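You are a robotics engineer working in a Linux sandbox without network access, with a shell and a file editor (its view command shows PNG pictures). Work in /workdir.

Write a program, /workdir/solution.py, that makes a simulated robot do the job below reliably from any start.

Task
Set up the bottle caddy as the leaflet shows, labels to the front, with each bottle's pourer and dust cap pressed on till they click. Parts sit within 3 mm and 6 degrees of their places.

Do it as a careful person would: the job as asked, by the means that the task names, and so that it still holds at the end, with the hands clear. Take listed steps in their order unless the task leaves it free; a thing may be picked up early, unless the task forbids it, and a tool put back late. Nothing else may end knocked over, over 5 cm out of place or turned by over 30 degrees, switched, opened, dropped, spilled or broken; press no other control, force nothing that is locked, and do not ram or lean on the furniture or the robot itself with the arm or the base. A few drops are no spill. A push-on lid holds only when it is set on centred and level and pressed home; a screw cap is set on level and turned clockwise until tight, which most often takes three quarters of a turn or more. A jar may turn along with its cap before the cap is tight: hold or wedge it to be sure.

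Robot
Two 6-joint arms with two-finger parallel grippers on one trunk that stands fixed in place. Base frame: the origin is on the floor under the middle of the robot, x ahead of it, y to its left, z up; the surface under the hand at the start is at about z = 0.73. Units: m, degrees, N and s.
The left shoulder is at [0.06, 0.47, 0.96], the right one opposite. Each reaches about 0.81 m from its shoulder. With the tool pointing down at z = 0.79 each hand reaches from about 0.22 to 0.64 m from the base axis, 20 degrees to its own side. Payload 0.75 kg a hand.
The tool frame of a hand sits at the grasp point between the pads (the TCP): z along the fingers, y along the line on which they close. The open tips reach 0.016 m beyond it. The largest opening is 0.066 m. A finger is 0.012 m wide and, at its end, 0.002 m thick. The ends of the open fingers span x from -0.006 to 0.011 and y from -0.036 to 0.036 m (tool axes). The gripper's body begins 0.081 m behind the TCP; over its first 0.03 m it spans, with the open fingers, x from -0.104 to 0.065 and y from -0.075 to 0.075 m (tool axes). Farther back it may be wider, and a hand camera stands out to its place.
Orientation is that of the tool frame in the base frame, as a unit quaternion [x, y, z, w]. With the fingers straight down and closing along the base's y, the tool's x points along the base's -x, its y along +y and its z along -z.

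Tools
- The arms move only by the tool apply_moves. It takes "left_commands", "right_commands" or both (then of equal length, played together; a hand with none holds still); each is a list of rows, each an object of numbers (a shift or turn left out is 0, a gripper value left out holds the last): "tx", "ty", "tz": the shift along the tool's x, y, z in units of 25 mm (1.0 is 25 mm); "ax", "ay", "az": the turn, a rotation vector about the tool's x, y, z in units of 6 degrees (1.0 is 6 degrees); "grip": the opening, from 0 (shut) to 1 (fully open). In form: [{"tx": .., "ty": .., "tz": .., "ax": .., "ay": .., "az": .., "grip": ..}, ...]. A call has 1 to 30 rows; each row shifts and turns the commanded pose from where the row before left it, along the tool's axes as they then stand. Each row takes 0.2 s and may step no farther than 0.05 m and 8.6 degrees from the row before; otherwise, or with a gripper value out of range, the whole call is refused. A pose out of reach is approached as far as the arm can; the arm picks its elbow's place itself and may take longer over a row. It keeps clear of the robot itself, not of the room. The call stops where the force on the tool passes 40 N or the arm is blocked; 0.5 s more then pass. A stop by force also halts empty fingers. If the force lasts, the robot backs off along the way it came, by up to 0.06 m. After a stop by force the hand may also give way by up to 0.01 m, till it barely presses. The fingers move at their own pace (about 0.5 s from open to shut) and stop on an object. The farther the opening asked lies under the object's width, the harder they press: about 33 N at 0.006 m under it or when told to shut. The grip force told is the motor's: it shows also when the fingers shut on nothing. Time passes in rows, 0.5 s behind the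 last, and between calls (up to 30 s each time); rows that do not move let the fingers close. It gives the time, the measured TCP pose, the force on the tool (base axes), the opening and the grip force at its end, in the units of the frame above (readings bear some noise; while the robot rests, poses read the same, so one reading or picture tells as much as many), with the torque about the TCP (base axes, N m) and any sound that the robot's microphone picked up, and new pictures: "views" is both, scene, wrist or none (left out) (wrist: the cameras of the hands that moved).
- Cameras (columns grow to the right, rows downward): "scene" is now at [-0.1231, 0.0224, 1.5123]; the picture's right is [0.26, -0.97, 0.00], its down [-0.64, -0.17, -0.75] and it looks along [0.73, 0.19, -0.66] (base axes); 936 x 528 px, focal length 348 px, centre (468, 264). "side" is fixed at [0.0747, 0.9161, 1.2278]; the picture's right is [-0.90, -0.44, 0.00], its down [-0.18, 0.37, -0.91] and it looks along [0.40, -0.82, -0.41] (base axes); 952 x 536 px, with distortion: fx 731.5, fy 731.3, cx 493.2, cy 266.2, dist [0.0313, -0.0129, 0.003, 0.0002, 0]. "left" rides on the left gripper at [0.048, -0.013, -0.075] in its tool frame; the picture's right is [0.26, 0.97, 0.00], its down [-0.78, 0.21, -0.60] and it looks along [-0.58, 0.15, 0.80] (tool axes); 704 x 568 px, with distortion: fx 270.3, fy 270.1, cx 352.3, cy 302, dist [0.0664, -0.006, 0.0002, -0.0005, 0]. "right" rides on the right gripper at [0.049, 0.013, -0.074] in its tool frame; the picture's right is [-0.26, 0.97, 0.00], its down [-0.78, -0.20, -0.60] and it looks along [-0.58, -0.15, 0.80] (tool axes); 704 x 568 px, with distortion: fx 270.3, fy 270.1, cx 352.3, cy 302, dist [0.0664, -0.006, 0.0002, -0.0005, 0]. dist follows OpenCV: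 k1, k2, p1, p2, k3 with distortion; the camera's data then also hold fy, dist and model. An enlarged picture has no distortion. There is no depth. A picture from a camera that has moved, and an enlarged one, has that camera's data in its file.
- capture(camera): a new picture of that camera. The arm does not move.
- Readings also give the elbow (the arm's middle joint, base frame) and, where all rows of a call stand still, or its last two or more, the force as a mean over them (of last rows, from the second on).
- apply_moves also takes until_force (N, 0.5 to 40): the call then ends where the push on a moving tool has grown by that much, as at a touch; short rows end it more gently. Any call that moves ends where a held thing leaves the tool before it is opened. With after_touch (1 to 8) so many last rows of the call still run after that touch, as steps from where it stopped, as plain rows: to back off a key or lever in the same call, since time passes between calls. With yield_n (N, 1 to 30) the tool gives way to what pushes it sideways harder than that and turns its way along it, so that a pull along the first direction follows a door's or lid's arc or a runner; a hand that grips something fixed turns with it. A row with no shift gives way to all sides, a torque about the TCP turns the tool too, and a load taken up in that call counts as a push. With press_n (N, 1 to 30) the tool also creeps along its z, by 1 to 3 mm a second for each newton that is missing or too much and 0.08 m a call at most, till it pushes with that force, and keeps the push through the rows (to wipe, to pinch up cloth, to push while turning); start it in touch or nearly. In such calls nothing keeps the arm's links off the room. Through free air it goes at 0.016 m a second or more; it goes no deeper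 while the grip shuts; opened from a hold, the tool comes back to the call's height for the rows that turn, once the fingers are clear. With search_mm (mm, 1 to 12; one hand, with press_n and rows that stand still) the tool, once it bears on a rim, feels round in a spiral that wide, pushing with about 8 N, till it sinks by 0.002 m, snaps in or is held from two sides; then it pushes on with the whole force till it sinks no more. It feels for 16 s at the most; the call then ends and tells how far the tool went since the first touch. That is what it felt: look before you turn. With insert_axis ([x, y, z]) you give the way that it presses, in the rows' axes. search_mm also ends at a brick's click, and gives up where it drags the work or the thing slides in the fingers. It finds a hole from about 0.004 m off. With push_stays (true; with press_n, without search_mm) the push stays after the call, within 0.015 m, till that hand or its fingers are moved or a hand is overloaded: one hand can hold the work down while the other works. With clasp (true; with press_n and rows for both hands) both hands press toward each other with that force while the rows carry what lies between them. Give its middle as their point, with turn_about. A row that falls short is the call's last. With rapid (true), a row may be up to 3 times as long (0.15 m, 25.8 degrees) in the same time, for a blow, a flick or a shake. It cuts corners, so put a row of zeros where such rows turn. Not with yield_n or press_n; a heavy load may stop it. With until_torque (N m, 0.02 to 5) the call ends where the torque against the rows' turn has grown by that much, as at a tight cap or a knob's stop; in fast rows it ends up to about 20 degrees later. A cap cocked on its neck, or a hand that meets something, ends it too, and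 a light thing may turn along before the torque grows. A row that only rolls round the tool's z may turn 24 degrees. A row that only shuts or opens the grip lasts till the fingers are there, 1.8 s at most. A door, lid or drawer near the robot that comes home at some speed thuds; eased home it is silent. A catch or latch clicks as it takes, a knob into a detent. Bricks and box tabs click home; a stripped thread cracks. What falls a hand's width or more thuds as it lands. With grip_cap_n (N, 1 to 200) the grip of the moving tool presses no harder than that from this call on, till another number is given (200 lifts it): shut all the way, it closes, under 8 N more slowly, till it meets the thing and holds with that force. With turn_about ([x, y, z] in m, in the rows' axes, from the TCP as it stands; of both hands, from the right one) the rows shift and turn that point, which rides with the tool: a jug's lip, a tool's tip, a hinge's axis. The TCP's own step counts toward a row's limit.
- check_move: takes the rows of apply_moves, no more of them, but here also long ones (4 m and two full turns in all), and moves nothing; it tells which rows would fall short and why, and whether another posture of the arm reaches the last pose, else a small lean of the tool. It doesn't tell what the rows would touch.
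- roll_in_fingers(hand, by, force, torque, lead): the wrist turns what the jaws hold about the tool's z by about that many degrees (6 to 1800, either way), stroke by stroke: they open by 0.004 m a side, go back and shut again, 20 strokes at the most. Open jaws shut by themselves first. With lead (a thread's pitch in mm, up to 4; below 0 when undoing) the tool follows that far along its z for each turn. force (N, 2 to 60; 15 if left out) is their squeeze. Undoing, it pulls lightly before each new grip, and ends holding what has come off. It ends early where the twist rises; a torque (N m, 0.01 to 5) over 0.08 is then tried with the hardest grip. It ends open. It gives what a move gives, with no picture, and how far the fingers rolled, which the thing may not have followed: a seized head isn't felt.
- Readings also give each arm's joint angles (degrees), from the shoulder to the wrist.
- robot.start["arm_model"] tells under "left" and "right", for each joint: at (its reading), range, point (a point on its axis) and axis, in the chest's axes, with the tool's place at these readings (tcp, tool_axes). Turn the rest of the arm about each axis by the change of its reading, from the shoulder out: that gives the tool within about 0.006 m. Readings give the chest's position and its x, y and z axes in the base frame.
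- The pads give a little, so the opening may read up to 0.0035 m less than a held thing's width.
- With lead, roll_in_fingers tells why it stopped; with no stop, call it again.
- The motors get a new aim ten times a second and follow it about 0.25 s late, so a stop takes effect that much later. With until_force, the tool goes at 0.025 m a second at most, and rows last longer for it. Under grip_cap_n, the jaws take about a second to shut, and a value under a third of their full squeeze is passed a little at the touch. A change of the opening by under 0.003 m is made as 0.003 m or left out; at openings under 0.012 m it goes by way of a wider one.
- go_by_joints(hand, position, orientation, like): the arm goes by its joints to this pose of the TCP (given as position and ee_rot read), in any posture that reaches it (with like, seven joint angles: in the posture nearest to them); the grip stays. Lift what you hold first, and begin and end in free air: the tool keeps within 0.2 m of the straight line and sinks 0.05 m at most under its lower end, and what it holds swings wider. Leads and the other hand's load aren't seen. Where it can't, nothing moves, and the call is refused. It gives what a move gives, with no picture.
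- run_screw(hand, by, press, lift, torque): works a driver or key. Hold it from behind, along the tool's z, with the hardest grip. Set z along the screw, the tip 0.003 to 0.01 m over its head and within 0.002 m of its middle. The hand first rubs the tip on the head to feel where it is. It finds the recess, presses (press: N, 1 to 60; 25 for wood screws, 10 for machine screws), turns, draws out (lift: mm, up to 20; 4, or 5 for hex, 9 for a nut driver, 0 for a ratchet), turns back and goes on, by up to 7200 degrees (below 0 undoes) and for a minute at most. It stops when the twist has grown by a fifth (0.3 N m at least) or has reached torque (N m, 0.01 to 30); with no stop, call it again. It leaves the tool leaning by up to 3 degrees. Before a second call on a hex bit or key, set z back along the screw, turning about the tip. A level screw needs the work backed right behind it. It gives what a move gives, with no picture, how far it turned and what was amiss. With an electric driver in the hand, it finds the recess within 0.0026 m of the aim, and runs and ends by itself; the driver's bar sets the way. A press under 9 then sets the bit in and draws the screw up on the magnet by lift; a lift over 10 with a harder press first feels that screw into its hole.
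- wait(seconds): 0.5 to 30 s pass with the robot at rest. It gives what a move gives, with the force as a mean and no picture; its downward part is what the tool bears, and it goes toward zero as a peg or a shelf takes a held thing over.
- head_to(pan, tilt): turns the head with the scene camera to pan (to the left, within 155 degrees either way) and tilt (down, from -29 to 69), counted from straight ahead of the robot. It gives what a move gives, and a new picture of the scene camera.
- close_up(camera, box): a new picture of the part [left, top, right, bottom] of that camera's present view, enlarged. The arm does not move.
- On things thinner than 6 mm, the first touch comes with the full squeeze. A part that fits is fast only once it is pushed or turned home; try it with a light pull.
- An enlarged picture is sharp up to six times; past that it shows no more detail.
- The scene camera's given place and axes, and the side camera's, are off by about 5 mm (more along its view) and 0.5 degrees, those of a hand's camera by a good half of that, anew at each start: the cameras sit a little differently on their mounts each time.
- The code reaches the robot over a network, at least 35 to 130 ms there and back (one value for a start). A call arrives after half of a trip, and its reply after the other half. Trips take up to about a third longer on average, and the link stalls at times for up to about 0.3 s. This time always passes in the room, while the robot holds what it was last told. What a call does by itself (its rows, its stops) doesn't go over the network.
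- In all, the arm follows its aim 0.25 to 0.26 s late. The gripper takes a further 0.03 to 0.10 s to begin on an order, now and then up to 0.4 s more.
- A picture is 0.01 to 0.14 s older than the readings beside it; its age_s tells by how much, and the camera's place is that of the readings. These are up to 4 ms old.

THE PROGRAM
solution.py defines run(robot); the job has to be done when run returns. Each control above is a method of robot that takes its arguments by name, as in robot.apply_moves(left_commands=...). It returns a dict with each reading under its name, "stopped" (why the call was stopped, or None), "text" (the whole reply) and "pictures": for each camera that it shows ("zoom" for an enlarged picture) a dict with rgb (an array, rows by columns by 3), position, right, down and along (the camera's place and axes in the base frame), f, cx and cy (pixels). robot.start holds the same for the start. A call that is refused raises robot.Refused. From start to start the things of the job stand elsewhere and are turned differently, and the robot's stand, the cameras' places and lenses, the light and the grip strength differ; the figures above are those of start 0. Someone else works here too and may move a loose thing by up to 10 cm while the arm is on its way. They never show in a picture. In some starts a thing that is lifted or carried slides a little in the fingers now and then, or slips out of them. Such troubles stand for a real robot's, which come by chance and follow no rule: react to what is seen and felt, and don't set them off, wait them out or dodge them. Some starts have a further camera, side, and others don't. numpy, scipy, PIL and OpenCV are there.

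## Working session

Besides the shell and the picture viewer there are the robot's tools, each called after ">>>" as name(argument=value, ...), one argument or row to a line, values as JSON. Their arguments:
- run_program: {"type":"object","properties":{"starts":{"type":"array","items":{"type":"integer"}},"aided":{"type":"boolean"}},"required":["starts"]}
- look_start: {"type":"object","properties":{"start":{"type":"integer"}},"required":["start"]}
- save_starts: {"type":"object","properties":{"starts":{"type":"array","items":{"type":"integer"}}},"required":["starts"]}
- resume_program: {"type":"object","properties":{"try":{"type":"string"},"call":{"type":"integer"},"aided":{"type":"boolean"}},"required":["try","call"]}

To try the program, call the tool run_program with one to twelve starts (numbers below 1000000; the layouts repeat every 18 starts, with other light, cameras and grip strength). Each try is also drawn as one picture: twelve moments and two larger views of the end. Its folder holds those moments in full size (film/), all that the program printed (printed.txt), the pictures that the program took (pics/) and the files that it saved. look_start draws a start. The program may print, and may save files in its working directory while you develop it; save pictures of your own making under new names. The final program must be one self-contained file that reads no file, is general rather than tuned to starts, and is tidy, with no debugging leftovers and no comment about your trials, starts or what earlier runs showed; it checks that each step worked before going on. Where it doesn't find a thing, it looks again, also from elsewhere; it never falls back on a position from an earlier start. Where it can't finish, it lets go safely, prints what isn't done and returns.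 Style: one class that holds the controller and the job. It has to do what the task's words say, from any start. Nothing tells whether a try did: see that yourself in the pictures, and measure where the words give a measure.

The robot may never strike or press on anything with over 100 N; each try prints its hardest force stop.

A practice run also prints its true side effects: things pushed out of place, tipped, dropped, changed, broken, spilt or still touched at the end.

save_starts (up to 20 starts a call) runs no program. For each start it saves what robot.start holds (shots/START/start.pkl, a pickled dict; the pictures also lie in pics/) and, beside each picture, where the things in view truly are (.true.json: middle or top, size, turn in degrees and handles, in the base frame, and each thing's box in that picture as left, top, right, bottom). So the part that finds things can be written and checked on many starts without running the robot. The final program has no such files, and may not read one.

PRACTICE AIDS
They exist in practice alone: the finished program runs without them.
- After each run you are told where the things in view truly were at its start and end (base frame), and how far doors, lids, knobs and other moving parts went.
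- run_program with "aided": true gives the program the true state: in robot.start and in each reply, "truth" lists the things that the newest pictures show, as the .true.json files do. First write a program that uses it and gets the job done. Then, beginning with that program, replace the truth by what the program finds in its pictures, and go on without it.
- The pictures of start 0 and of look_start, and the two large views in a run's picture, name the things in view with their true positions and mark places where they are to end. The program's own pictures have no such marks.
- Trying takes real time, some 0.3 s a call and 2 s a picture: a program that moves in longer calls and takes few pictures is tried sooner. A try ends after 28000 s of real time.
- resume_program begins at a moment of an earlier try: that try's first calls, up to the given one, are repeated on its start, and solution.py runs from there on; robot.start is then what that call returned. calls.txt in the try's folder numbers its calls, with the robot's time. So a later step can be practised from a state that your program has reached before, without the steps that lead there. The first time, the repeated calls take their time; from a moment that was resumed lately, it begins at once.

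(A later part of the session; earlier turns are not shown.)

```bash
cd /workdir; cat > summ.py <<'E'
import json,glob,pickle,sys
for s in range(18):
    T={}
    for f in glob.glob(f'shots/{s}/pics/*.true.json'):
        for t in json.load(open(f))['things']: T[t['name']]=t
    d=pickle.load(open(f'shots/{s}/start.pkl','rb'))
    print('==',s,d['left_position'],d['right_position'],d['head pan, tilt'],d['chest position'],list(d['pictures']), d['pictures']['scene']['position'], d['pictures']['scene']['f'], d['pictures']['left']['f'])
    for n,t in sorted(T.items()):
        print('   %-32s'%n,t['centre'],t['size'],t['yaw'],t['tilt'],t['foot_top_z'],{k:v for k,v in t.items() if k not in('name','centre','size','yaw','tilt','foot_top_z','box')})
E
python3 summ.py; python3 -c "
import cv2,scipy,numpy,PIL;print(cv2.__version__,scipy.__version__,numpy.__version__,PIL.__version__)"; python3 -c "import matplotlib"; python3 -c "import torch"; which gcc g++
```

```text
== 0 [0.3956, 0.2975, 1.0059] [0.2881, -0.0349, 1.0694] [15.0, 41.1] [-0.0, -0.0001, 0.9601] ['scene', 'right', 'left', 'side'] [-0.1231  0.0224  1.5123] 347.7 270.3
   black spill tray                 [0.51, 0.625, 0.736] [0.1, 0.1, 0.012] -90.0 0 [0.73, 0.742] {}
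   bottle caddy                     [0.448, 0.142, 0.748] [0.32, 0.09, 0.036] 60.0 0 [0.73, 0.766] {}
   green dust cap                   [0.644, -0.192, 0.742] [0.015, 0.015, 0.024] -79.0 0 [0.73, 0.754] {}
   green pourer                     [0.544, -0.088, 0.774] [0.029, 0.029, 0.072] -94.0 0 [0.738, 0.81] {}
   kumquat                          [0.395, 0.62, 0.751] [0.026, 0.025, 0.026] -90.0 0 [0.738, 0.764] {}
   large thimble measure            [0.349, 0.409, 0.75] [0.035, 0.035, 0.04] 94.0 0 [0.73, 0.77] {}
   pourer holder                    [0.544, -0.088, 0.742] [0.05, 0.18, 0.024] -94.0 0 [0.73, 0.754] {}
   red dust cap                     [0.405, -0.064, 0.737] [0.015, 0.015, 0.024] 116.0 90 [0.73, 0.745] {}
   red pourer                       [0.604, -0.092, 0.774] [0.029, 0.029, 0.072] -94.0 0 [0.738, 0.81] {}
   small thimble measure            [0.613, 0.151, 0.745] [0.029, 0.029, 0.031] -15.0 0 [0.73, 0.761] {}
   square pimento dram bottle       [0.557, 0.353, 0.794] [0.046, 0.046, 0.128] -61.0 0 [0.73, 0.858] {}
   square red bitter bottle         [0.444, 0.417, 0.794] [0.046, 0.046, 0.128] -142.0 0 [0.73, 0.858] {}
   square vermouth bottle           [0.602, 0.471, 0.794] [0.046, 0.046, 0.128] -88.0 0 [0.73, 0.858] {}
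   yellow dust cap                  [0.422, -0.188, 0.742] [0.015, 0.015, 0.024] -112.0 0 [0.73, 0.754] {}
   yellow pourer                    [0.484, -0.084, 0.774] [0.029, 0.029, 0.072] -94.0 0 [0.738, 0.81] {}
== 1 [0.3255, 0.1411, 1.0551] [0.2609, -0.1266, 1.0813] [0.2, 49.9] [-0.0001, 0.0, 0.96] ['scene', 'right', 'left', 'side'] [-1.2760e-01  3.0000e-04  1.4996e+00] 431.9 270.3
   bottle caddy                     [0.521, 0.017, 0.748] [0.32, 0.09, 0.036] -60.0 0 [0.73, 0.766] {}
   green dust cap                   [0.63, -0.22, 0.742] [0.015, 0.015, 0.024] -113.0 0 [0.73, 0.754] {}
   green pourer                     [0.494, -0.194, 0.774] [0.029, 0.029, 0.072] -89.0 0 [0.738, 0.81] {}
   large thimble measure            [0.274, 0.051, 0.75] [0.035, 0.035, 0.04] 93.0 0 [0.73, 0.77] {}
   pourer holder                    [0.494, -0.194, 0.742] [0.05, 0.18, 0.024] -89.0 0 [0.73, 0.754] {}
   red dust cap                     [0.348, -0.252, 0.742] [0.015, 0.015, 0.024] -117.0 0 [0.73, 0.754] {}
   red pourer                       [0.554, -0.193, 0.774] [0.029, 0.029, 0.072] -89.0 0 [0.738, 0.81] {}
   small thimble measure            [0.497, 0.359, 0.745] [0.029, 0.029, 0.031] -121.0 0 [0.73, 0.761] {}
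   square pimento dram bottle       [0.564, 0.28, 0.794] [0.046, 0.046, 0.128] -71.0 0 [0.73, 0.858] {}
   square red bitter bottle         [0.429, 0.23, 0.794] [0.046, 0.046, 0.128] -112.0 0 [0.73, 0.858] {}
   square vermouth bottle           [0.65, 0.317, 0.794] [0.046, 0.046, 0.128] -90.0 0 [0.73, 0.858] {}
   yellow dust cap                  [0.584, -0.3, 0.742] [0.015, 0.015, 0.024] -117.0 0 [0.73, 0.754] {}
   yellow pourer                    [0.434, -0.195, 0.774] [0.029, 0.029, 0.072] -89.0 0 [0.738, 0.81] {}
== 2 [0.3432, 0.0864, 0.9927] [0.4033, -0.298, 1.0067] [7.0, 46.0] [0.0, -0.0, 0.9601] ['scene', 'right', 'left', 'side'] [-0.1247  0.01    1.505 ] 393.5 270.3
   bottle caddy                     [0.549, -0.055, 0.748] [0.32, 0.09, 0.036] -68.0 0 [0.73, 0.766] {}
   green dust cap                   [0.731, -0.325, 0.742] [0.015, 0.015, 0.024] -70.0 0 [0.73, 0.754] {}
   green pourer                     [0.53, -0.275, 0.774] [0.029, 0.029, 0.072] -93.0 0 [0.738, 0.81] {}
   kumquat                          [0.445, 0.42, 0.751] [0.026, 0.025, 0.026] -90.0 0 [0.738, 0.764] {}
   large thimble measure            [0.656, 0.255, 0.75] [0.035, 0.035, 0.04] -115.0 0 [0.73, 0.77] {}
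   pourer holder                    [0.53, -0.275, 0.742] [0.05, 0.18, 0.024] -93.0 0 [0.73, 0.754] {}
   red dust cap                     [0.429, -0.362, 0.737] [0.015, 0.015, 0.024] -92.0 90 [0.73, 0.745] {}
   red pourer                       [0.59, -0.278, 0.774] [0.029, 0.029, 0.072] -93.0 0 [0.738, 0.81] {}
   small thimble measure            [0.289, 0.092, 0.745] [0.029, 0.029, 0.031] -111.0 0 [0.73, 0.761] {}
   square pimento dram bottle       [0.565, 0.169, 0.794] [0.046, 0.046, 0.128] -118.0 0 [0.73, 0.858] {}
   square red bitter bottle         [0.486, 0.176, 0.794] [0.046, 0.046, 0.128] 99.0 0 [0.73, 0.858] {}
   square vermouth bottle           [0.587, 0.252, 0.794] [0.046, 0.046, 0.128] -117.0 0 [0.73, 0.858] {}
   yellow dust cap                  [0.498, -0.341, 0.742] [0.015, 0.015, 0.024] -96.0 0 [0.73, 0.754] {}
   yellow pourer                    [0.47, -0.272, 0.774] [0.029, 0.029, 0.072] -93.0 0 [0.738, 0.81] {}
== 3 [0.3248, 0.1427, 1.0454] [0.3353, -0.1151, 1.0387] [0.5, 50.7] [-0.0001, 0.0001, 0.9599] ['scene', 'right', 'left', 'side'] [-1.2840e-01  7.0000e-04  1.4984e+00] 317.5 270.3
   bottle caddy                     [0.513, 0.041, 0.748] [0.32, 0.09, 0.036] -94.0 0 [0.73, 0.766] {}
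   green dust cap                   [0.63, -0.219, 0.737] [0.015, 0.015, 0.024] -169.0 90 [0.73, 0.745] {}
   green pourer                     [0.483, -0.166, 0.774] [0.029, 0.029, 0.072] -88.0 0 [0.738, 0.81] {}
   large thimble measure            [0.339, 0.146, 0.75] [0.035, 0.035, 0.04] 175.0 0 [0.73, 0.77] {}
   pourer holder                    [0.483, -0.166, 0.742] [0.05, 0.18, 0.024] -88.0 0 [0.73, 0.754] {}
   red dust cap                     [0.354, -0.214, 0.742] [0.015, 0.015, 0.024] -107.0 0 [0.73, 0.754] {}
   red pourer                       [0.543, -0.164, 0.774] [0.029, 0.029, 0.072] -88.0 0 [0.738, 0.81] {}
   small thimble measure            [0.391, -0.05, 0.745] [0.029, 0.029, 0.031] -131.0 0 [0.73, 0.761] {}
   square pimento dram bottle       [0.58, 0.307, 0.794] [0.046, 0.046, 0.128] -112.0 0 [0.73, 0.858] {}
   square red bitter bottle         [0.49, 0.291, 0.794] [0.046, 0.046, 0.128] -96.0 0 [0.73, 0.858] {}
   square vermouth bottle           [0.51, 0.39, 0.794] [0.046, 0.046, 0.128] -129.0 0 [0.73, 0.858] {}
   yellow dust cap                  [0.469, -0.251, 0.737] [0.015, 0.015, 0.024] 106.0 90 [0.73, 0.745] {}
   yellow pourer                    [0.423, -0.169, 0.774] [0.029, 0.029, 0.072] -88.0 0 [0.738, 0.81] {}
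== 4 [0.3504, 0.2284, 0.9912] [0.2818, -0.0697, 1.0781] [4.6, 43.4] [-0.0, -0.0, 0.9599] ['scene', 'right', 'left', 'side'] [-0.1222  0.0069  1.5089] 430.4 270.3
   bottle caddy                     [0.509, 0.159, 0.748] [0.32, 0.09, 0.036] -92.0 0 [0.73, 0.766] {}
   green dust cap                   [0.56, -0.158, 0.737] [0.015, 0.015, 0.024] 163.0 90 [0.73, 0.745] {}
   green pourer                     [0.497, -0.074, 0.774] [0.029, 0.029, 0.072] -82.0 0 [0.738, 0.81] {}
   large thimble measure            [0.61, 0.086, 0.75] [0.035, 0.035, 0.04] 39.0 0 [0.73, 0.77] {}
   pourer holder                    [0.497, -0.074, 0.742] [0.05, 0.18, 0.024] -82.0 0 [0.73, 0.754] {}
   red dust cap                     [0.505, -0.214, 0.742] [0.015, 0.015, 0.024] -116.0 0 [0.73, 0.754] {}
   red pourer                       [0.557, -0.065, 0.774] [0.029, 0.029, 0.072] -82.0 0 [0.738, 0.81] {}
   small thimble measure            [0.624, 0.287, 0.745] [0.029, 0.029, 0.031] -94.0 0 [0.73, 0.761] {}
   square pimento dram bottle       [0.46, 0.428, 0.794] [0.046, 0.046, 0.128] -18.0 0 [0.73, 0.858] {}
   square red bitter bottle         [0.352, 0.352, 0.794] [0.046, 0.046, 0.128] 143.0 0 [0.73, 0.858] {}
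   square vermouth bottle           [0.577, 0.484, 0.794] [0.046, 0.046, 0.128] -124.0 0 [0.73, 0.858] {}
   yellow dust cap                  [0.631, -0.091, 0.742] [0.015, 0.015, 0.024] -114.0 0 [0.73, 0.754] {}
   yellow pourer                    [0.438, -0.082, 0.774] [0.029, 0.029, 0.072] -82.0 0 [0.738, 0.81] {}
== 5 [0.3723, 0.1918, 1.0047] [0.3358, -0.1129, 1.0147] [-5.4, 55.0] [-0.0001, -0.0001, 0.9599] ['scene', 'right', 'left', 'side'] [-0.1332 -0.0069  1.4927] 325.0 270.3
   bottle caddy                     [0.474, 0.031, 0.748] [0.32, 0.09, 0.036] -87.0 0 [0.73, 0.766] {}
   green dust cap                   [0.683, -0.255, 0.742] [0.015, 0.015, 0.024] -118.0 0 [0.73, 0.754] {}
   green pourer                     [0.492, -0.198, 0.774] [0.029, 0.029, 0.072] -82.0 0 [0.738, 0.81] {}
   kumquat                          [0.395, 0.52, 0.751] [0.026, 0.025, 0.026] -90.0 0 [0.738, 0.764] {}
   large thimble measure            [0.429, 0.319, 0.75] [0.035, 0.035, 0.04] 34.0 0 [0.73, 0.77] {}
   pourer holder                    [0.492, -0.198, 0.742] [0.05, 0.18, 0.024] -82.0 0 [0.73, 0.754] {}
   red dust cap                     [0.384, -0.129, 0.742] [0.015, 0.015, 0.024] -83.0 0 [0.73, 0.754] {}
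   red pourer                       [0.552, -0.189, 0.774] [0.029, 0.029, 0.072] -82.0 0 [0.738, 0.81] {}
   small thimble measure            [0.584, 0.016, 0.745] [0.029, 0.029, 0.031] 37.0 0 [0.73, 0.761] {}
   square pimento dram bottle       [0.545, 0.248, 0.794] [0.046, 0.046, 0.128] -125.0 0 [0.73, 0.858] {}
   square red bitter bottle         [0.429, 0.237, 0.794] [0.046, 0.046, 0.128] 104.0 0 [0.73, 0.858] {}
   square vermouth bottle           [0.517, 0.391, 0.794] [0.046, 0.046, 0.128] 115.0 0 [0.73, 0.858] {}
   yellow dust cap                  [0.633, -0.271, 0.742] [0.015, 0.015, 0.024] -98.0 0 [0.73, 0.754] {}
   yellow pourer                    [0.433, -0.206, 0.774] [0.029, 0.029, 0.072] -82.0 0 [0.738, 0.81] {}
== 6 [0.3293, 0.1318, 1.0473] [0.334, -0.1172, 1.0084] [14.1, 50.5] [-0.0001, -0.0001, 0.9601] ['scene', 'right', 'left', 'side'] [-0.1306  0.0192  1.4987] 396.4 270.3
   bottle caddy                     [0.493, 0.029, 0.748] [0.32, 0.09, 0.036] -111.0 0 [0.73, 0.766] {}
   green dust cap                   [0.566, -0.261, 0.742] [0.015, 0.015, 0.024] -104.0 0 [0.73, 0.754] {}
   green pourer                     [0.482, -0.198, 0.774] [0.029, 0.029, 0.072] -83.0 0 [0.738, 0.81] {}
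   large thimble measure            [0.332, 0.131, 0.75] [0.035, 0.035, 0.04] 121.0 0 [0.73, 0.77] {}
   leaflet                          [0.73, -0.042, 0.863] [0.42, 0.193, 0.265] -84.0 0 [0.73, 0.995] {}
   pourer holder                    [0.482, -0.198, 0.742] [0.05, 0.18, 0.024] -83.0 0 [0.73, 0.754] {}
   red dust cap                     [0.343, -0.186, 0.742] [0.015, 0.015, 0.024] -69.0 0 [0.73, 0.754] {}
   red pourer                       [0.542, -0.19, 0.774] [0.029, 0.029, 0.072] -83.0 0 [0.738, 0.81] {}
   small thimble measure            [0.394, 0.346, 0.745] [0.029, 0.029, 0.031] 154.0 0 [0.73, 0.761] {}
   square pimento dram bottle       [0.595, 0.268, 0.794] [0.046, 0.046, 0.128] -42.0 0 [0.73, 0.858] {}
   square red bitter bottle         [0.385, 0.252, 0.794] [0.046, 0.046, 0.128] 29.0 0 [0.73, 0.858] {}
   square vermouth bottle           [0.619, 0.394, 0.794] [0.046, 0.046, 0.128] -113.0 0 [0.73, 0.858] {}
   yellow dust cap                  [0.502, -0.286, 0.742] [0.015, 0.015, 0.024] -71.0 0 [0.73, 0.754] {}
   yellow pourer                    [0.423, -0.205, 0.774] [0.029, 0.029, 0.072] -83.0 0 [0.738, 0.81] {}
== 7 [0.3208, 0.15, 1.0377] [0.3172, -0.1576, 1.0703] [-4.1, 53.4] [0.0002, -0.0001, 0.96] ['scene', 'right', 'left', 'side'] [-0.1314 -0.0054  1.4948] 350.2 270.3
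   bottle caddy                     [0.546, 0.037, 0.748] [0.32, 0.09, 0.036] -113.0 0 [0.73, 0.766] {}
   green dust cap                   [0.664, -0.177, 0.742] [0.015, 0.015, 0.024] -86.0 0 [0.73, 0.754] {}
   green pourer                     [0.542, -0.184, 0.774] [0.029, 0.029, 0.072] -88.0 0 [0.738, 0.81] {}
   large thimble measure            [0.368, -0.014, 0.75] [0.035, 0.035, 0.04] 104.0 0 [0.73, 0.77] {}
   pourer holder                    [0.542, -0.184, 0.742] [0.05, 0.18, 0.024] -88.0 0 [0.73, 0.754] {}
   red dust cap                     [0.558, -0.298, 0.737] [0.015, 0.015, 0.024] -176.0 90 [0.73, 0.745] {}
   red pourer                       [0.602, -0.181, 0.774] [0.029, 0.029, 0.072] -88.0 0 [0.738, 0.81] {}
   small thimble measure            [0.287, -0.066, 0.745] [0.029, 0.029, 0.031] -162.0 0 [0.73, 0.761] {}
   square pimento dram bottle       [0.602, 0.263, 0.794] [0.046, 0.046, 0.128] -107.0 0 [0.73, 0.858] {}
   square red bitter bottle         [0.347, 0.167, 0.794] [0.046, 0.046, 0.128] -65.0 0 [0.73, 0.858] {}
   square vermouth bottle           [0.553, 0.381, 0.794] [0.046, 0.046, 0.128] -76.0 0 [0.73, 0.858] {}
   yellow dust cap                  [0.605, -0.274, 0.742] [0.015, 0.015, 0.024] -78.0 0 [0.73, 0.754] {}
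   yellow pourer                    [0.482, -0.186, 0.774] [0.029, 0.029, 0.072] -88.0 0 [0.738, 0.81] {}
== 8 [0.2811, 0.073, 1.0699] [0.3701, -0.1948, 0.9821] [2.9, 45.8] [0.0, -0.0, 0.9599] ['scene', 'right', 'left', 'side'] [-0.1239  0.0042  1.5054] 423.1 270.3
   bottle caddy                     [0.561, -0.031, 0.748] [0.32, 0.09, 0.036] -88.0 0 [0.73, 0.766] {}
   green dust cap                   [0.591, -0.397, 0.742] [0.015, 0.015, 0.024] -65.0 0 [0.73, 0.754] {}
   green pourer                     [0.527, -0.266, 0.774] [0.029, 0.029, 0.072] -102.0 0 [0.738, 0.81] {}
   large thimble measure            [0.316, 0.029, 0.75] [0.035, 0.035, 0.04] 31.0 0 [0.73, 0.77] {}
   leaflet                          [0.757, -0.144, 0.863] [0.42, 0.193, 0.265] -96.0 0 [0.73, 0.995] {}
   pourer holder                    [0.527, -0.266, 0.742] [0.05, 0.18, 0.024] -102.0 0 [0.73, 0.754] {}
   red dust cap                     [0.471, -0.354, 0.742] [0.015, 0.015, 0.024] -83.0 0 [0.73, 0.754] {}
   red pourer                       [0.585, -0.278, 0.774] [0.029, 0.029, 0.072] -102.0 0 [0.738, 0.81] {}
   small thimble measure            [0.316, -0.12, 0.745] [0.029, 0.029, 0.031] -138.0 0 [0.73, 0.761] {}
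   square pimento dram bottle       [0.562, 0.215, 0.794] [0.046, 0.046, 0.128] -129.0 0 [0.73, 0.858] {}
   square red bitter bottle         [0.408, 0.071, 0.794] [0.046, 0.046, 0.128] 134.0 0 [0.73, 0.858] {}
   square vermouth bottle           [0.659, 0.247, 0.794] [0.046, 0.046, 0.128] 148.0 0 [0.73, 0.858] {}
   yellow dust cap                  [0.397, -0.339, 0.742] [0.015, 0.015, 0.024] -53.0 0 [0.73, 0.754] {}
   yellow pourer                    [0.468, -0.253, 0.774] [0.029, 0.029, 0.072] -102.0 0 [0.738, 0.81] {}
== 9 [0.2819, 0.0687, 1.0698] [0.3936, -0.3224, 1.0466] [-7.6, 45.9] [0.0001, -0.0001, 0.9599] ['scene', 'right', 'left', 'side'] [-0.1247 -0.011   1.5052] 364.7 270.3
   bottle caddy                     [0.467, -0.051, 0.748] [0.32, 0.09, 0.036] -91.0 0 [0.73, 0.766] {}
   green dust cap                   [0.578, -0.276, 0.737] [0.015, 0.015, 0.024] -58.0 90 [0.73, 0.745] {}
   green pourer                     [0.456, -0.28, 0.774] [0.029, 0.029, 0.072] -97.0 0 [0.738, 0.81] {}
   large thimble measure            [0.41, 0.165, 0.75] [0.035, 0.035, 0.04] 144.0 0 [0.73, 0.77] {}
   pourer holder                    [0.456, -0.28, 0.742] [0.05, 0.18, 0.024] -97.0 0 [0.73, 0.754] {}
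   red dust cap                     [0.326, -0.339, 0.742] [0.015, 0.015, 0.024] -107.0 0 [0.73, 0.754] {}
   red pourer                       [0.516, -0.287, 0.774] [0.029, 0.029, 0.072] -97.0 0 [0.738, 0.81] {}
   small thimble measure            [0.572, 0.062, 0.745] [0.029, 0.029, 0.031] 115.0 0 [0.73, 0.761] {}
   square pimento dram bottle       [0.525, 0.169, 0.794] [0.046, 0.046, 0.128] 44.0 0 [0.73, 0.858] {}
   square red bitter bottle         [0.35, 0.093, 0.794] [0.046, 0.046, 0.128] 99.0 0 [0.73, 0.858] {}
   square vermouth bottle           [0.602, 0.26, 0.794] [0.046, 0.046, 0.128] -102.0 0 [0.73, 0.858] {}
   yellow dust cap                  [0.499, -0.404, 0.742] [0.015, 0.015, 0.024] -125.0 0 [0.73, 0.754] {}
   yellow pourer                    [0.397, -0.272, 0.774] [0.029, 0.029, 0.072] -97.0 0 [0.738, 0.81] {}
== 10 [0.3397, 0.0995, 1.0319] [0.2727, -0.0993, 1.0565] [12.0, 53.8] [-0.0002, -0.0001, 0.9601] ['scene', 'right', 'left', 'side'] [-0.1332  0.0156  1.4943] 335.4 270.3
   bottle caddy                     [0.487, 0.022, 0.748] [0.32, 0.09, 0.036] -92.0 0 [0.73, 0.766] {}
   green dust cap                   [0.61, -0.166, 0.742] [0.015, 0.015, 0.024] -123.0 0 [0.73, 0.754] {}
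   green pourer                     [0.493, -0.205, 0.774] [0.029, 0.029, 0.072] -89.0 0 [0.738, 0.81] {}
   large thimble measure            [0.343, 0.377, 0.75] [0.035, 0.035, 0.04] 15.0 0 [0.73, 0.77] {}
   pourer holder                    [0.493, -0.205, 0.742] [0.05, 0.18, 0.024] -89.0 0 [0.73, 0.754] {}
   red dust cap                     [0.378, -0.146, 0.737] [0.015, 0.015, 0.024] 12.0 90 [0.73, 0.745] {}
   red pourer                       [0.553, -0.205, 0.774] [0.029, 0.029, 0.072] -89.0 0 [0.738, 0.81] {}
   small thimble measure            [0.506, 0.382, 0.745] [0.029, 0.029, 0.031] 4.0 0 [0.73, 0.761] {}
   square pimento dram bottle       [0.574, 0.261, 0.794] [0.046, 0.046, 0.128] -57.0 0 [0.73, 0.858] {}
   square red bitter bottle         [0.498, 0.245, 0.794] [0.046, 0.046, 0.128] -105.0 0 [0.73, 0.858] {}
   square vermouth bottle           [0.596, 0.395, 0.794] [0.046, 0.046, 0.128] 53.0 0 [0.73, 0.858] {}
   yellow dust cap                  [0.557, -0.267, 0.742] [0.015, 0.015, 0.024] -84.0 0 [0.73, 0.754] {}
   yellow pourer                    [0.433, -0.206, 0.774] [0.029, 0.029, 0.072] -89.0 0 [0.738, 0.81] {}
== 11 [0.3951, 0.1358, 0.9505] [0.3653, -0.2043, 1.0199] [7.7, 42.0] [-0.0002, -0.0, 0.9599] ['scene', 'right', 'left', 'side'] [-0.1216  0.0114  1.5109] 387.3 270.3
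   bottle caddy                     [0.57, 0.028, 0.748] [0.32, 0.09, 0.036] -88.0 0 [0.73, 0.766] {}
   green dust cap                   [0.698, -0.239, 0.742] [0.015, 0.015, 0.024] -109.0 0 [0.73, 0.754] {}
   green pourer                     [0.512, -0.201, 0.774] [0.029, 0.029, 0.072] -90.0 0 [0.738, 0.81] {}
   kumquat                          [0.445, 0.52, 0.751] [0.026, 0.025, 0.026] -90.0 0 [0.738, 0.764] {}
   large thimble measure            [0.468, 0.127, 0.75] [0.035, 0.035, 0.04] -91.0 0 [0.73, 0.77] {}
   leaflet                          [0.812, 0.131, 0.863] [0.42, 0.193, 0.265] -88.0 0 [0.73, 0.995] {}
   pourer holder                    [0.512, -0.201, 0.742] [0.05, 0.18, 0.024] -90.0 0 [0.73, 0.754] {}
   red dust cap                     [0.632, -0.237, 0.742] [0.015, 0.015, 0.024] -56.0 0 [0.73, 0.754] {}
   red pourer                       [0.572, -0.2, 0.774] [0.029, 0.029, 0.072] -90.0 0 [0.738, 0.81] {}
   small thimble measure            [0.356, 0.185, 0.745] [0.029, 0.029, 0.031] -22.0 0 [0.73, 0.761] {}
   square pimento dram bottle       [0.587, 0.263, 0.794] [0.046, 0.046, 0.128] -67.0 0 [0.73, 0.858] {}
   square red bitter bottle         [0.47, 0.304, 0.794] [0.046, 0.046, 0.128] -76.0 0 [0.73, 0.858] {}
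   square vermouth bottle           [0.56, 0.382, 0.794] [0.046, 0.046, 0.128] -64.0 0 [0.73, 0.858] {}
   yellow dust cap                  [0.486, -0.142, 0.742] [0.015, 0.015, 0.024] -66.0 0 [0.73, 0.754] {}
   yellow pourer                    [0.452, -0.201, 0.774] [0.029, 0.029, 0.072] -90.0 0 [0.738, 0.81] {}
== 12 [0.3292, 0.1303, 0.9969] [0.316, -0.1602, 1.0694] [5.0, 40.7] [-0.0, 0.0002, 0.9599] ['scene', 'right', 'left', 'side'] [-0.1201  0.0077  1.513 ] 320.7 270.3
   bottle caddy                     [0.53, 0.036, 0.748] [0.32, 0.09, 0.036] 77.0 0 [0.73, 0.766] {}
   green dust cap                   [0.607, -0.215, 0.742] [0.015, 0.015, 0.024] -82.0 0 [0.73, 0.754] {}
   green pourer                     [0.458, -0.207, 0.774] [0.029, 0.029, 0.072] -84.0 0 [0.738, 0.81] {}
   large thimble measure            [0.398, 0.095, 0.75] [0.035, 0.035, 0.04] -86.0 0 [0.73, 0.77] {}
   pourer holder                    [0.458, -0.207, 0.742] [0.05, 0.18, 0.024] -84.0 0 [0.73, 0.754] {}
   red dust cap                     [0.42, -0.277, 0.737] [0.015, 0.015, 0.024] -61.0 90 [0.73, 0.745] {}
   red pourer                       [0.517, -0.201, 0.774] [0.029, 0.029, 0.072] -84.0 0 [0.738, 0.81] {}
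   small thimble measure            [0.305, 0.291, 0.745] [0.029, 0.029, 0.031] -73.0 0 [0.73, 0.761] {}
   square pimento dram bottle       [0.558, 0.326, 0.794] [0.046, 0.046, 0.128] -64.0 0 [0.73, 0.858] {}
   square red bitter bottle         [0.468, 0.319, 0.794] [0.046, 0.046, 0.128] 37.0 0 [0.73, 0.858] {}
   square vermouth bottle           [0.664, 0.38, 0.794] [0.046, 0.046, 0.128] -19.0 0 [0.73, 0.858] {}
   yellow dust cap                  [0.576, -0.281, 0.737] [0.015, 0.015, 0.024] -103.0 90 [0.73, 0.745] {}
   yellow pourer                    [0.398, -0.213, 0.774] [0.029, 0.029, 0.072] -84.0 0 [0.738, 0.81] {}
== 13 [0.3488, 0.0602, 0.9939] [0.3728, -0.2655, 1.0764] [12.1, 42.0] [0.0, -0.0, 0.9601] ['scene', 'right', 'left', 'side'] [-0.1227  0.018   1.511 ] 340.0 270.3
   bottle caddy                     [0.521, -0.064, 0.748] [0.32, 0.09, 0.036] -94.0 0 [0.73, 0.766] {}
   green dust cap                   [0.543, -0.363, 0.742] [0.015, 0.015, 0.024] -62.0 0 [0.73, 0.754] {}
   green pourer                     [0.486, -0.311, 0.774] [0.029, 0.029, 0.072] -89.0 0 [0.738, 0.81] {}
   kumquat                          [0.395, 0.42, 0.751] [0.026, 0.025, 0.026] -90.0 0 [0.738, 0.764] {}
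   large thimble measure            [0.412, 0.092, 0.75] [0.035, 0.035, 0.04] -40.0 0 [0.73, 0.77] {}
   leaflet                          [0.762, -0.01, 0.863] [0.42, 0.193, 0.265] -92.0 0 [0.73, 0.995] {}
   pourer holder                    [0.486, -0.311, 0.742] [0.05, 0.18, 0.024] -89.0 0 [0.73, 0.754] {}
   red dust cap                     [0.331, -0.293, 0.742] [0.015, 0.015, 0.024] -109.0 0 [0.73, 0.754] {}
   red pourer                       [0.546, -0.31, 0.774] [0.029, 0.029, 0.072] -89.0 0 [0.738, 0.81] {}
   small thimble measure            [0.609, -0.067, 0.745] [0.029, 0.029, 0.031] 82.0 0 [0.73, 0.761] {}
   square pimento dram bottle       [0.501, 0.176, 0.794] [0.046, 0.046, 0.128] -76.0 0 [0.73, 0.858] {}
   square red bitter bottle         [0.385, 0.192, 0.794] [0.046, 0.046, 0.128] -115.0 0 [0.73, 0.858] {}
   square vermouth bottle           [0.568, 0.313, 0.794] [0.046, 0.046, 0.128] 177.0 0 [0.73, 0.858] {}
   yellow dust cap                  [0.407, -0.251, 0.737] [0.015, 0.015, 0.024] 46.0 90 [0.73, 0.745] {}
   yellow pourer                    [0.426, -0.312, 0.774] [0.029, 0.029, 0.072] -89.0 0 [0.738, 0.81] {}
== 14 [0.3417, 0.0954, 1.025] [0.3652, -0.2042, 0.9773] [13.0, 49.0] [0.0, 0.0001, 0.96] ['scene', 'right', 'left', 'side'] [-0.1288  0.0181  1.5008] 404.1 270.3
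   bottle caddy                     [0.557, -0.004, 0.748] [0.32, 0.09, 0.036] -107.0 0 [0.73, 0.766] {}
   green dust cap                   [0.651, -0.344, 0.737] [0.015, 0.015, 0.024] -139.0 90 [0.73, 0.745] {}
   green pourer                     [0.55, -0.255, 0.774] [0.029, 0.029, 0.072] -92.0 0 [0.738, 0.81] {}
   large thimble measure            [0.303, 0.266, 0.75] [0.035, 0.035, 0.04] 67.0 0 [0.73, 0.77] {}
   pourer holder                    [0.55, -0.255, 0.742] [0.05, 0.18, 0.024] -92.0 0 [0.73, 0.754] {}
   red dust cap                     [0.39, -0.308, 0.742] [0.015, 0.015, 0.024] -62.0 0 [0.73, 0.754] {}
   red pourer                       [0.61, -0.257, 0.774] [0.029, 0.029, 0.072] -92.0 0 [0.738, 0.81] {}
   small thimble measure            [0.35, -0.043, 0.745] [0.029, 0.029, 0.031] 100.0 0 [0.73, 0.761] {}
   square pimento dram bottle       [0.606, 0.238, 0.794] [0.046, 0.046, 0.128] -118.0 0 [0.73, 0.858] {}
   square red bitter bottle         [0.49, 0.235, 0.794] [0.046, 0.046, 0.128] -72.0 0 [0.73, 0.858] {}
   square vermouth bottle           [0.662, 0.327, 0.794] [0.046, 0.046, 0.128] -64.0 0 [0.73, 0.858] {}
   yellow dust cap                  [0.45, -0.325, 0.737] [0.015, 0.015, 0.024] 54.0 90 [0.73, 0.745] {}
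   yellow pourer                    [0.49, -0.253, 0.774] [0.029, 0.029, 0.072] -92.0 0 [0.738, 0.81] {}
== 15 [0.3815, 0.1707, 0.975] [0.3297, -0.1294, 1.0486] [14.6, 58.3] [-0.0, 0.0, 0.9601] ['scene', 'right', 'left', 'side'] [-0.1389  0.0176  1.4884] 376.5 270.3
   black spill tray                 [0.51, 0.525, 0.736] [0.1, 0.1, 0.012] -90.0 0 [0.73, 0.742] {}
   bottle caddy                     [0.57, 0.019, 0.748] [0.32, 0.09, 0.036] -92.0 0 [0.73, 0.766] {}
   green dust cap                   [0.612, -0.286, 0.742] [0.015, 0.015, 0.024] -59.0 0 [0.73, 0.754] {}
   green pourer                     [0.474, -0.202, 0.774] [0.029, 0.029, 0.072] -87.0 0 [0.738, 0.81] {}
   kumquat                          [0.395, 0.52, 0.751] [0.026, 0.025, 0.026] -90.0 0 [0.738, 0.764] {}
   large thimble measure            [0.42, 0.031, 0.75] [0.035, 0.035, 0.04] -24.0 0 [0.73, 0.77] {}
   pourer holder                    [0.474, -0.202, 0.742] [0.05, 0.18, 0.024] -87.0 0 [0.73, 0.754] {}
   red dust cap                     [0.334, -0.205, 0.742] [0.015, 0.015, 0.024] -114.0 0 [0.73, 0.754] {}
   red pourer                       [0.534, -0.199, 0.774] [0.029, 0.029, 0.072] -87.0 0 [0.738, 0.81] {}
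   small thimble measure            [0.443, -0.03, 0.745] [0.029, 0.029, 0.031] -40.0 0 [0.73, 0.761] {}
   square pimento dram bottle       [0.558, 0.232, 0.794] [0.046, 0.046, 0.128] 7.0 0 [0.73, 0.858] {}
   square red bitter bottle         [0.454, 0.179, 0.794] [0.046, 0.046, 0.128] -44.0 0 [0.73, 0.858] {}
   square vermouth bottle           [0.459, 0.338, 0.794] [0.046, 0.046, 0.128] 88.0 0 [0.73, 0.858] {}
   yellow dust cap                  [0.616, -0.248, 0.742] [0.015, 0.015, 0.024] -60.0 0 [0.73, 0.754] {}
   yellow pourer                    [0.414, -0.205, 0.774] [0.029, 0.029, 0.072] -87.0 0 [0.738, 0.81] {}
== 16 [0.3286, 0.1314, 1.0057] [0.3652, -0.2048, 1.0054] [-6.9, 42.5] [0.0, -0.0001, 0.9598] ['scene', 'right', 'left', 'side'] [-0.1218 -0.0103  1.5102] 346.7 270.3
   bottle caddy                     [0.535, 0.023, 0.748] [0.32, 0.09, 0.036] -89.0 0 [0.73, 0.766] {}
   green dust cap                   [0.67, -0.214, 0.742] [0.015, 0.015, 0.024] -69.0 0 [0.73, 0.754] {}
   green pourer                     [0.533, -0.188, 0.774] [0.029, 0.029, 0.072] -94.0 0 [0.738, 0.81] {}
   large thimble measure            [0.414, 0.036, 0.75] [0.035, 0.035, 0.04] -157.0 0 [0.73, 0.77] {}
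   pourer holder                    [0.533, -0.188, 0.742] [0.05, 0.18, 0.024] -94.0 0 [0.73, 0.754] {}
   red dust cap                     [0.409, -0.238, 0.737] [0.015, 0.015, 0.024] -96.0 90 [0.73, 0.745] {}
   red pourer                       [0.593, -0.192, 0.774] [0.029, 0.029, 0.072] -94.0 0 [0.738, 0.81] {}
   small thimble measure            [0.559, 0.23, 0.745] [0.029, 0.029, 0.031] 66.0 0 [0.73, 0.761] {}
   square pimento dram bottle       [0.482, 0.223, 0.794] [0.046, 0.046, 0.128] -89.0 0 [0.73, 0.858] {}
   square red bitter bottle         [0.409, 0.211, 0.794] [0.046, 0.046, 0.128] 41.0 0 [0.73, 0.858] {}
   square vermouth bottle           [0.568, 0.377, 0.794] [0.046, 0.046, 0.128] -24.0 0 [0.73, 0.858] {}
   yellow dust cap                  [0.405, -0.177, 0.742] [0.015, 0.015, 0.024] -67.0 0 [0.73, 0.754] {}
   yellow pourer                    [0.473, -0.183, 0.774] [0.029, 0.029, 0.072] -94.0 0 [0.738, 0.81] {}
== 17 [0.285, 0.0565, 1.0497] [0.3103, -0.171, 1.0573] [-17.8, 45.6] [-0.0001, -0.0001, 0.96] ['scene', 'right', 'left', 'side'] [-0.1277 -0.0255  1.5056] 316.5 270.3
   bottle caddy                     [0.562, -0.04, 0.748] [0.32, 0.09, 0.036] -90.0 0 [0.73, 0.766] {}
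   green dust cap                   [0.56, -0.227, 0.742] [0.015, 0.015, 0.024] -118.0 0 [0.73, 0.754] {}
   green pourer                     [0.388, -0.263, 0.774] [0.029, 0.029, 0.072] -78.0 0 [0.738, 0.81] {}
   large thimble measure            [0.499, 0.19, 0.75] [0.035, 0.035, 0.04] 117.0 0 [0.73, 0.77] {}
   pourer holder                    [0.388, -0.263, 0.742] [0.05, 0.18, 0.024] -78.0 0 [0.73, 0.754] {}
   red dust cap                     [0.583, -0.339, 0.742] [0.015, 0.015, 0.024] -68.0 0 [0.73, 0.754] {}
   red pourer                       [0.447, -0.25, 0.774] [0.029, 0.029, 0.072] -78.0 0 [0.738, 0.81] {}
   small thimble measure            [0.355, -0.122, 0.745] [0.029, 0.029, 0.031] -116.0 0 [0.73, 0.761] {}
   square pimento dram bottle       [0.579, 0.16, 0.794] [0.046, 0.046, 0.128] -91.0 0 [0.73, 0.858] {}
   square red bitter bottle         [0.379, 0.172, 0.794] [0.046, 0.046, 0.128] -89.0 0 [0.73, 0.858] {}
   square vermouth bottle           [0.573, 0.261, 0.794] [0.046, 0.046, 0.128] -89.0 0 [0.73, 0.858] {}
   yellow dust cap                  [0.549, -0.385, 0.737] [0.015, 0.015, 0.024] 8.0 90 [0.73, 0.745] {}
   yellow pourer                    [0.33, -0.275, 0.774] [0.029, 0.029, 0.072] -78.0 0 [0.738, 0.81] {}
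4.12.0 1.16.1 2.3.5 12.3.0Traceback (most recent call last):
  File "<string>", line 1, in <module>
    import matplotlib
ModuleNotFoundError: No module named 'matplotlib'
Traceback (most recent call last):
  File "<string>", line 1, in <module>
    import torch
ModuleNotFoundError: No module named 'torch'
which: no gcc in (/usr/local/sbin:/usr/local/bin:/usr/sbin:/usr/bin:/sbin:/bin)
which: no g++ in (/usr/local/sbin:/usr/local/bin:/usr/sbin:/usr/bin:/sbin:/bin)
```

```bash
cd /workdir; mkdir -p v; cat > mont.py <<'E'
import sys,cv2,numpy as np
def mont(files,cols,scale=1.0,out='v/m.png'):
    ims=[cv2.imread(f) if isinstance(f,str) else f for f in files]
    ims=[cv2.resize(i,None,fx=scale,fy=scale,interpolation=cv2.INTER_AREA if scale<1 else cv2.INTER_CUBIC) for i in ims]
    h=max(i.shape[0] for i in ims);w=max(i.shape[1] for i in ims)
    rows=(len(ims)+cols-1)//cols
    M=np.zeros((rows*h,cols*w,3),np.uint8)
    for k,i in enumerate(ims):
        M[k//cols*h:k//cols*h+i.shape[0],k%cols*w:k%cols*w+i.shape[1]]=i
    cv2.imwrite(out,M)
if __name__=='__main__':
    mont(sys.argv[4:],int(sys.argv[2]),float(sys.argv[3]),sys.argv[1])
E
python3 mont.py v/a.png 2 1 shots/{1,2,3,4,5,6}/pics/000_scene.png; python3 mont.py v/b.png 2 1 shots/{1,2,3,4,5,6}/pics/000_side.png
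```

```text
(no output)
```

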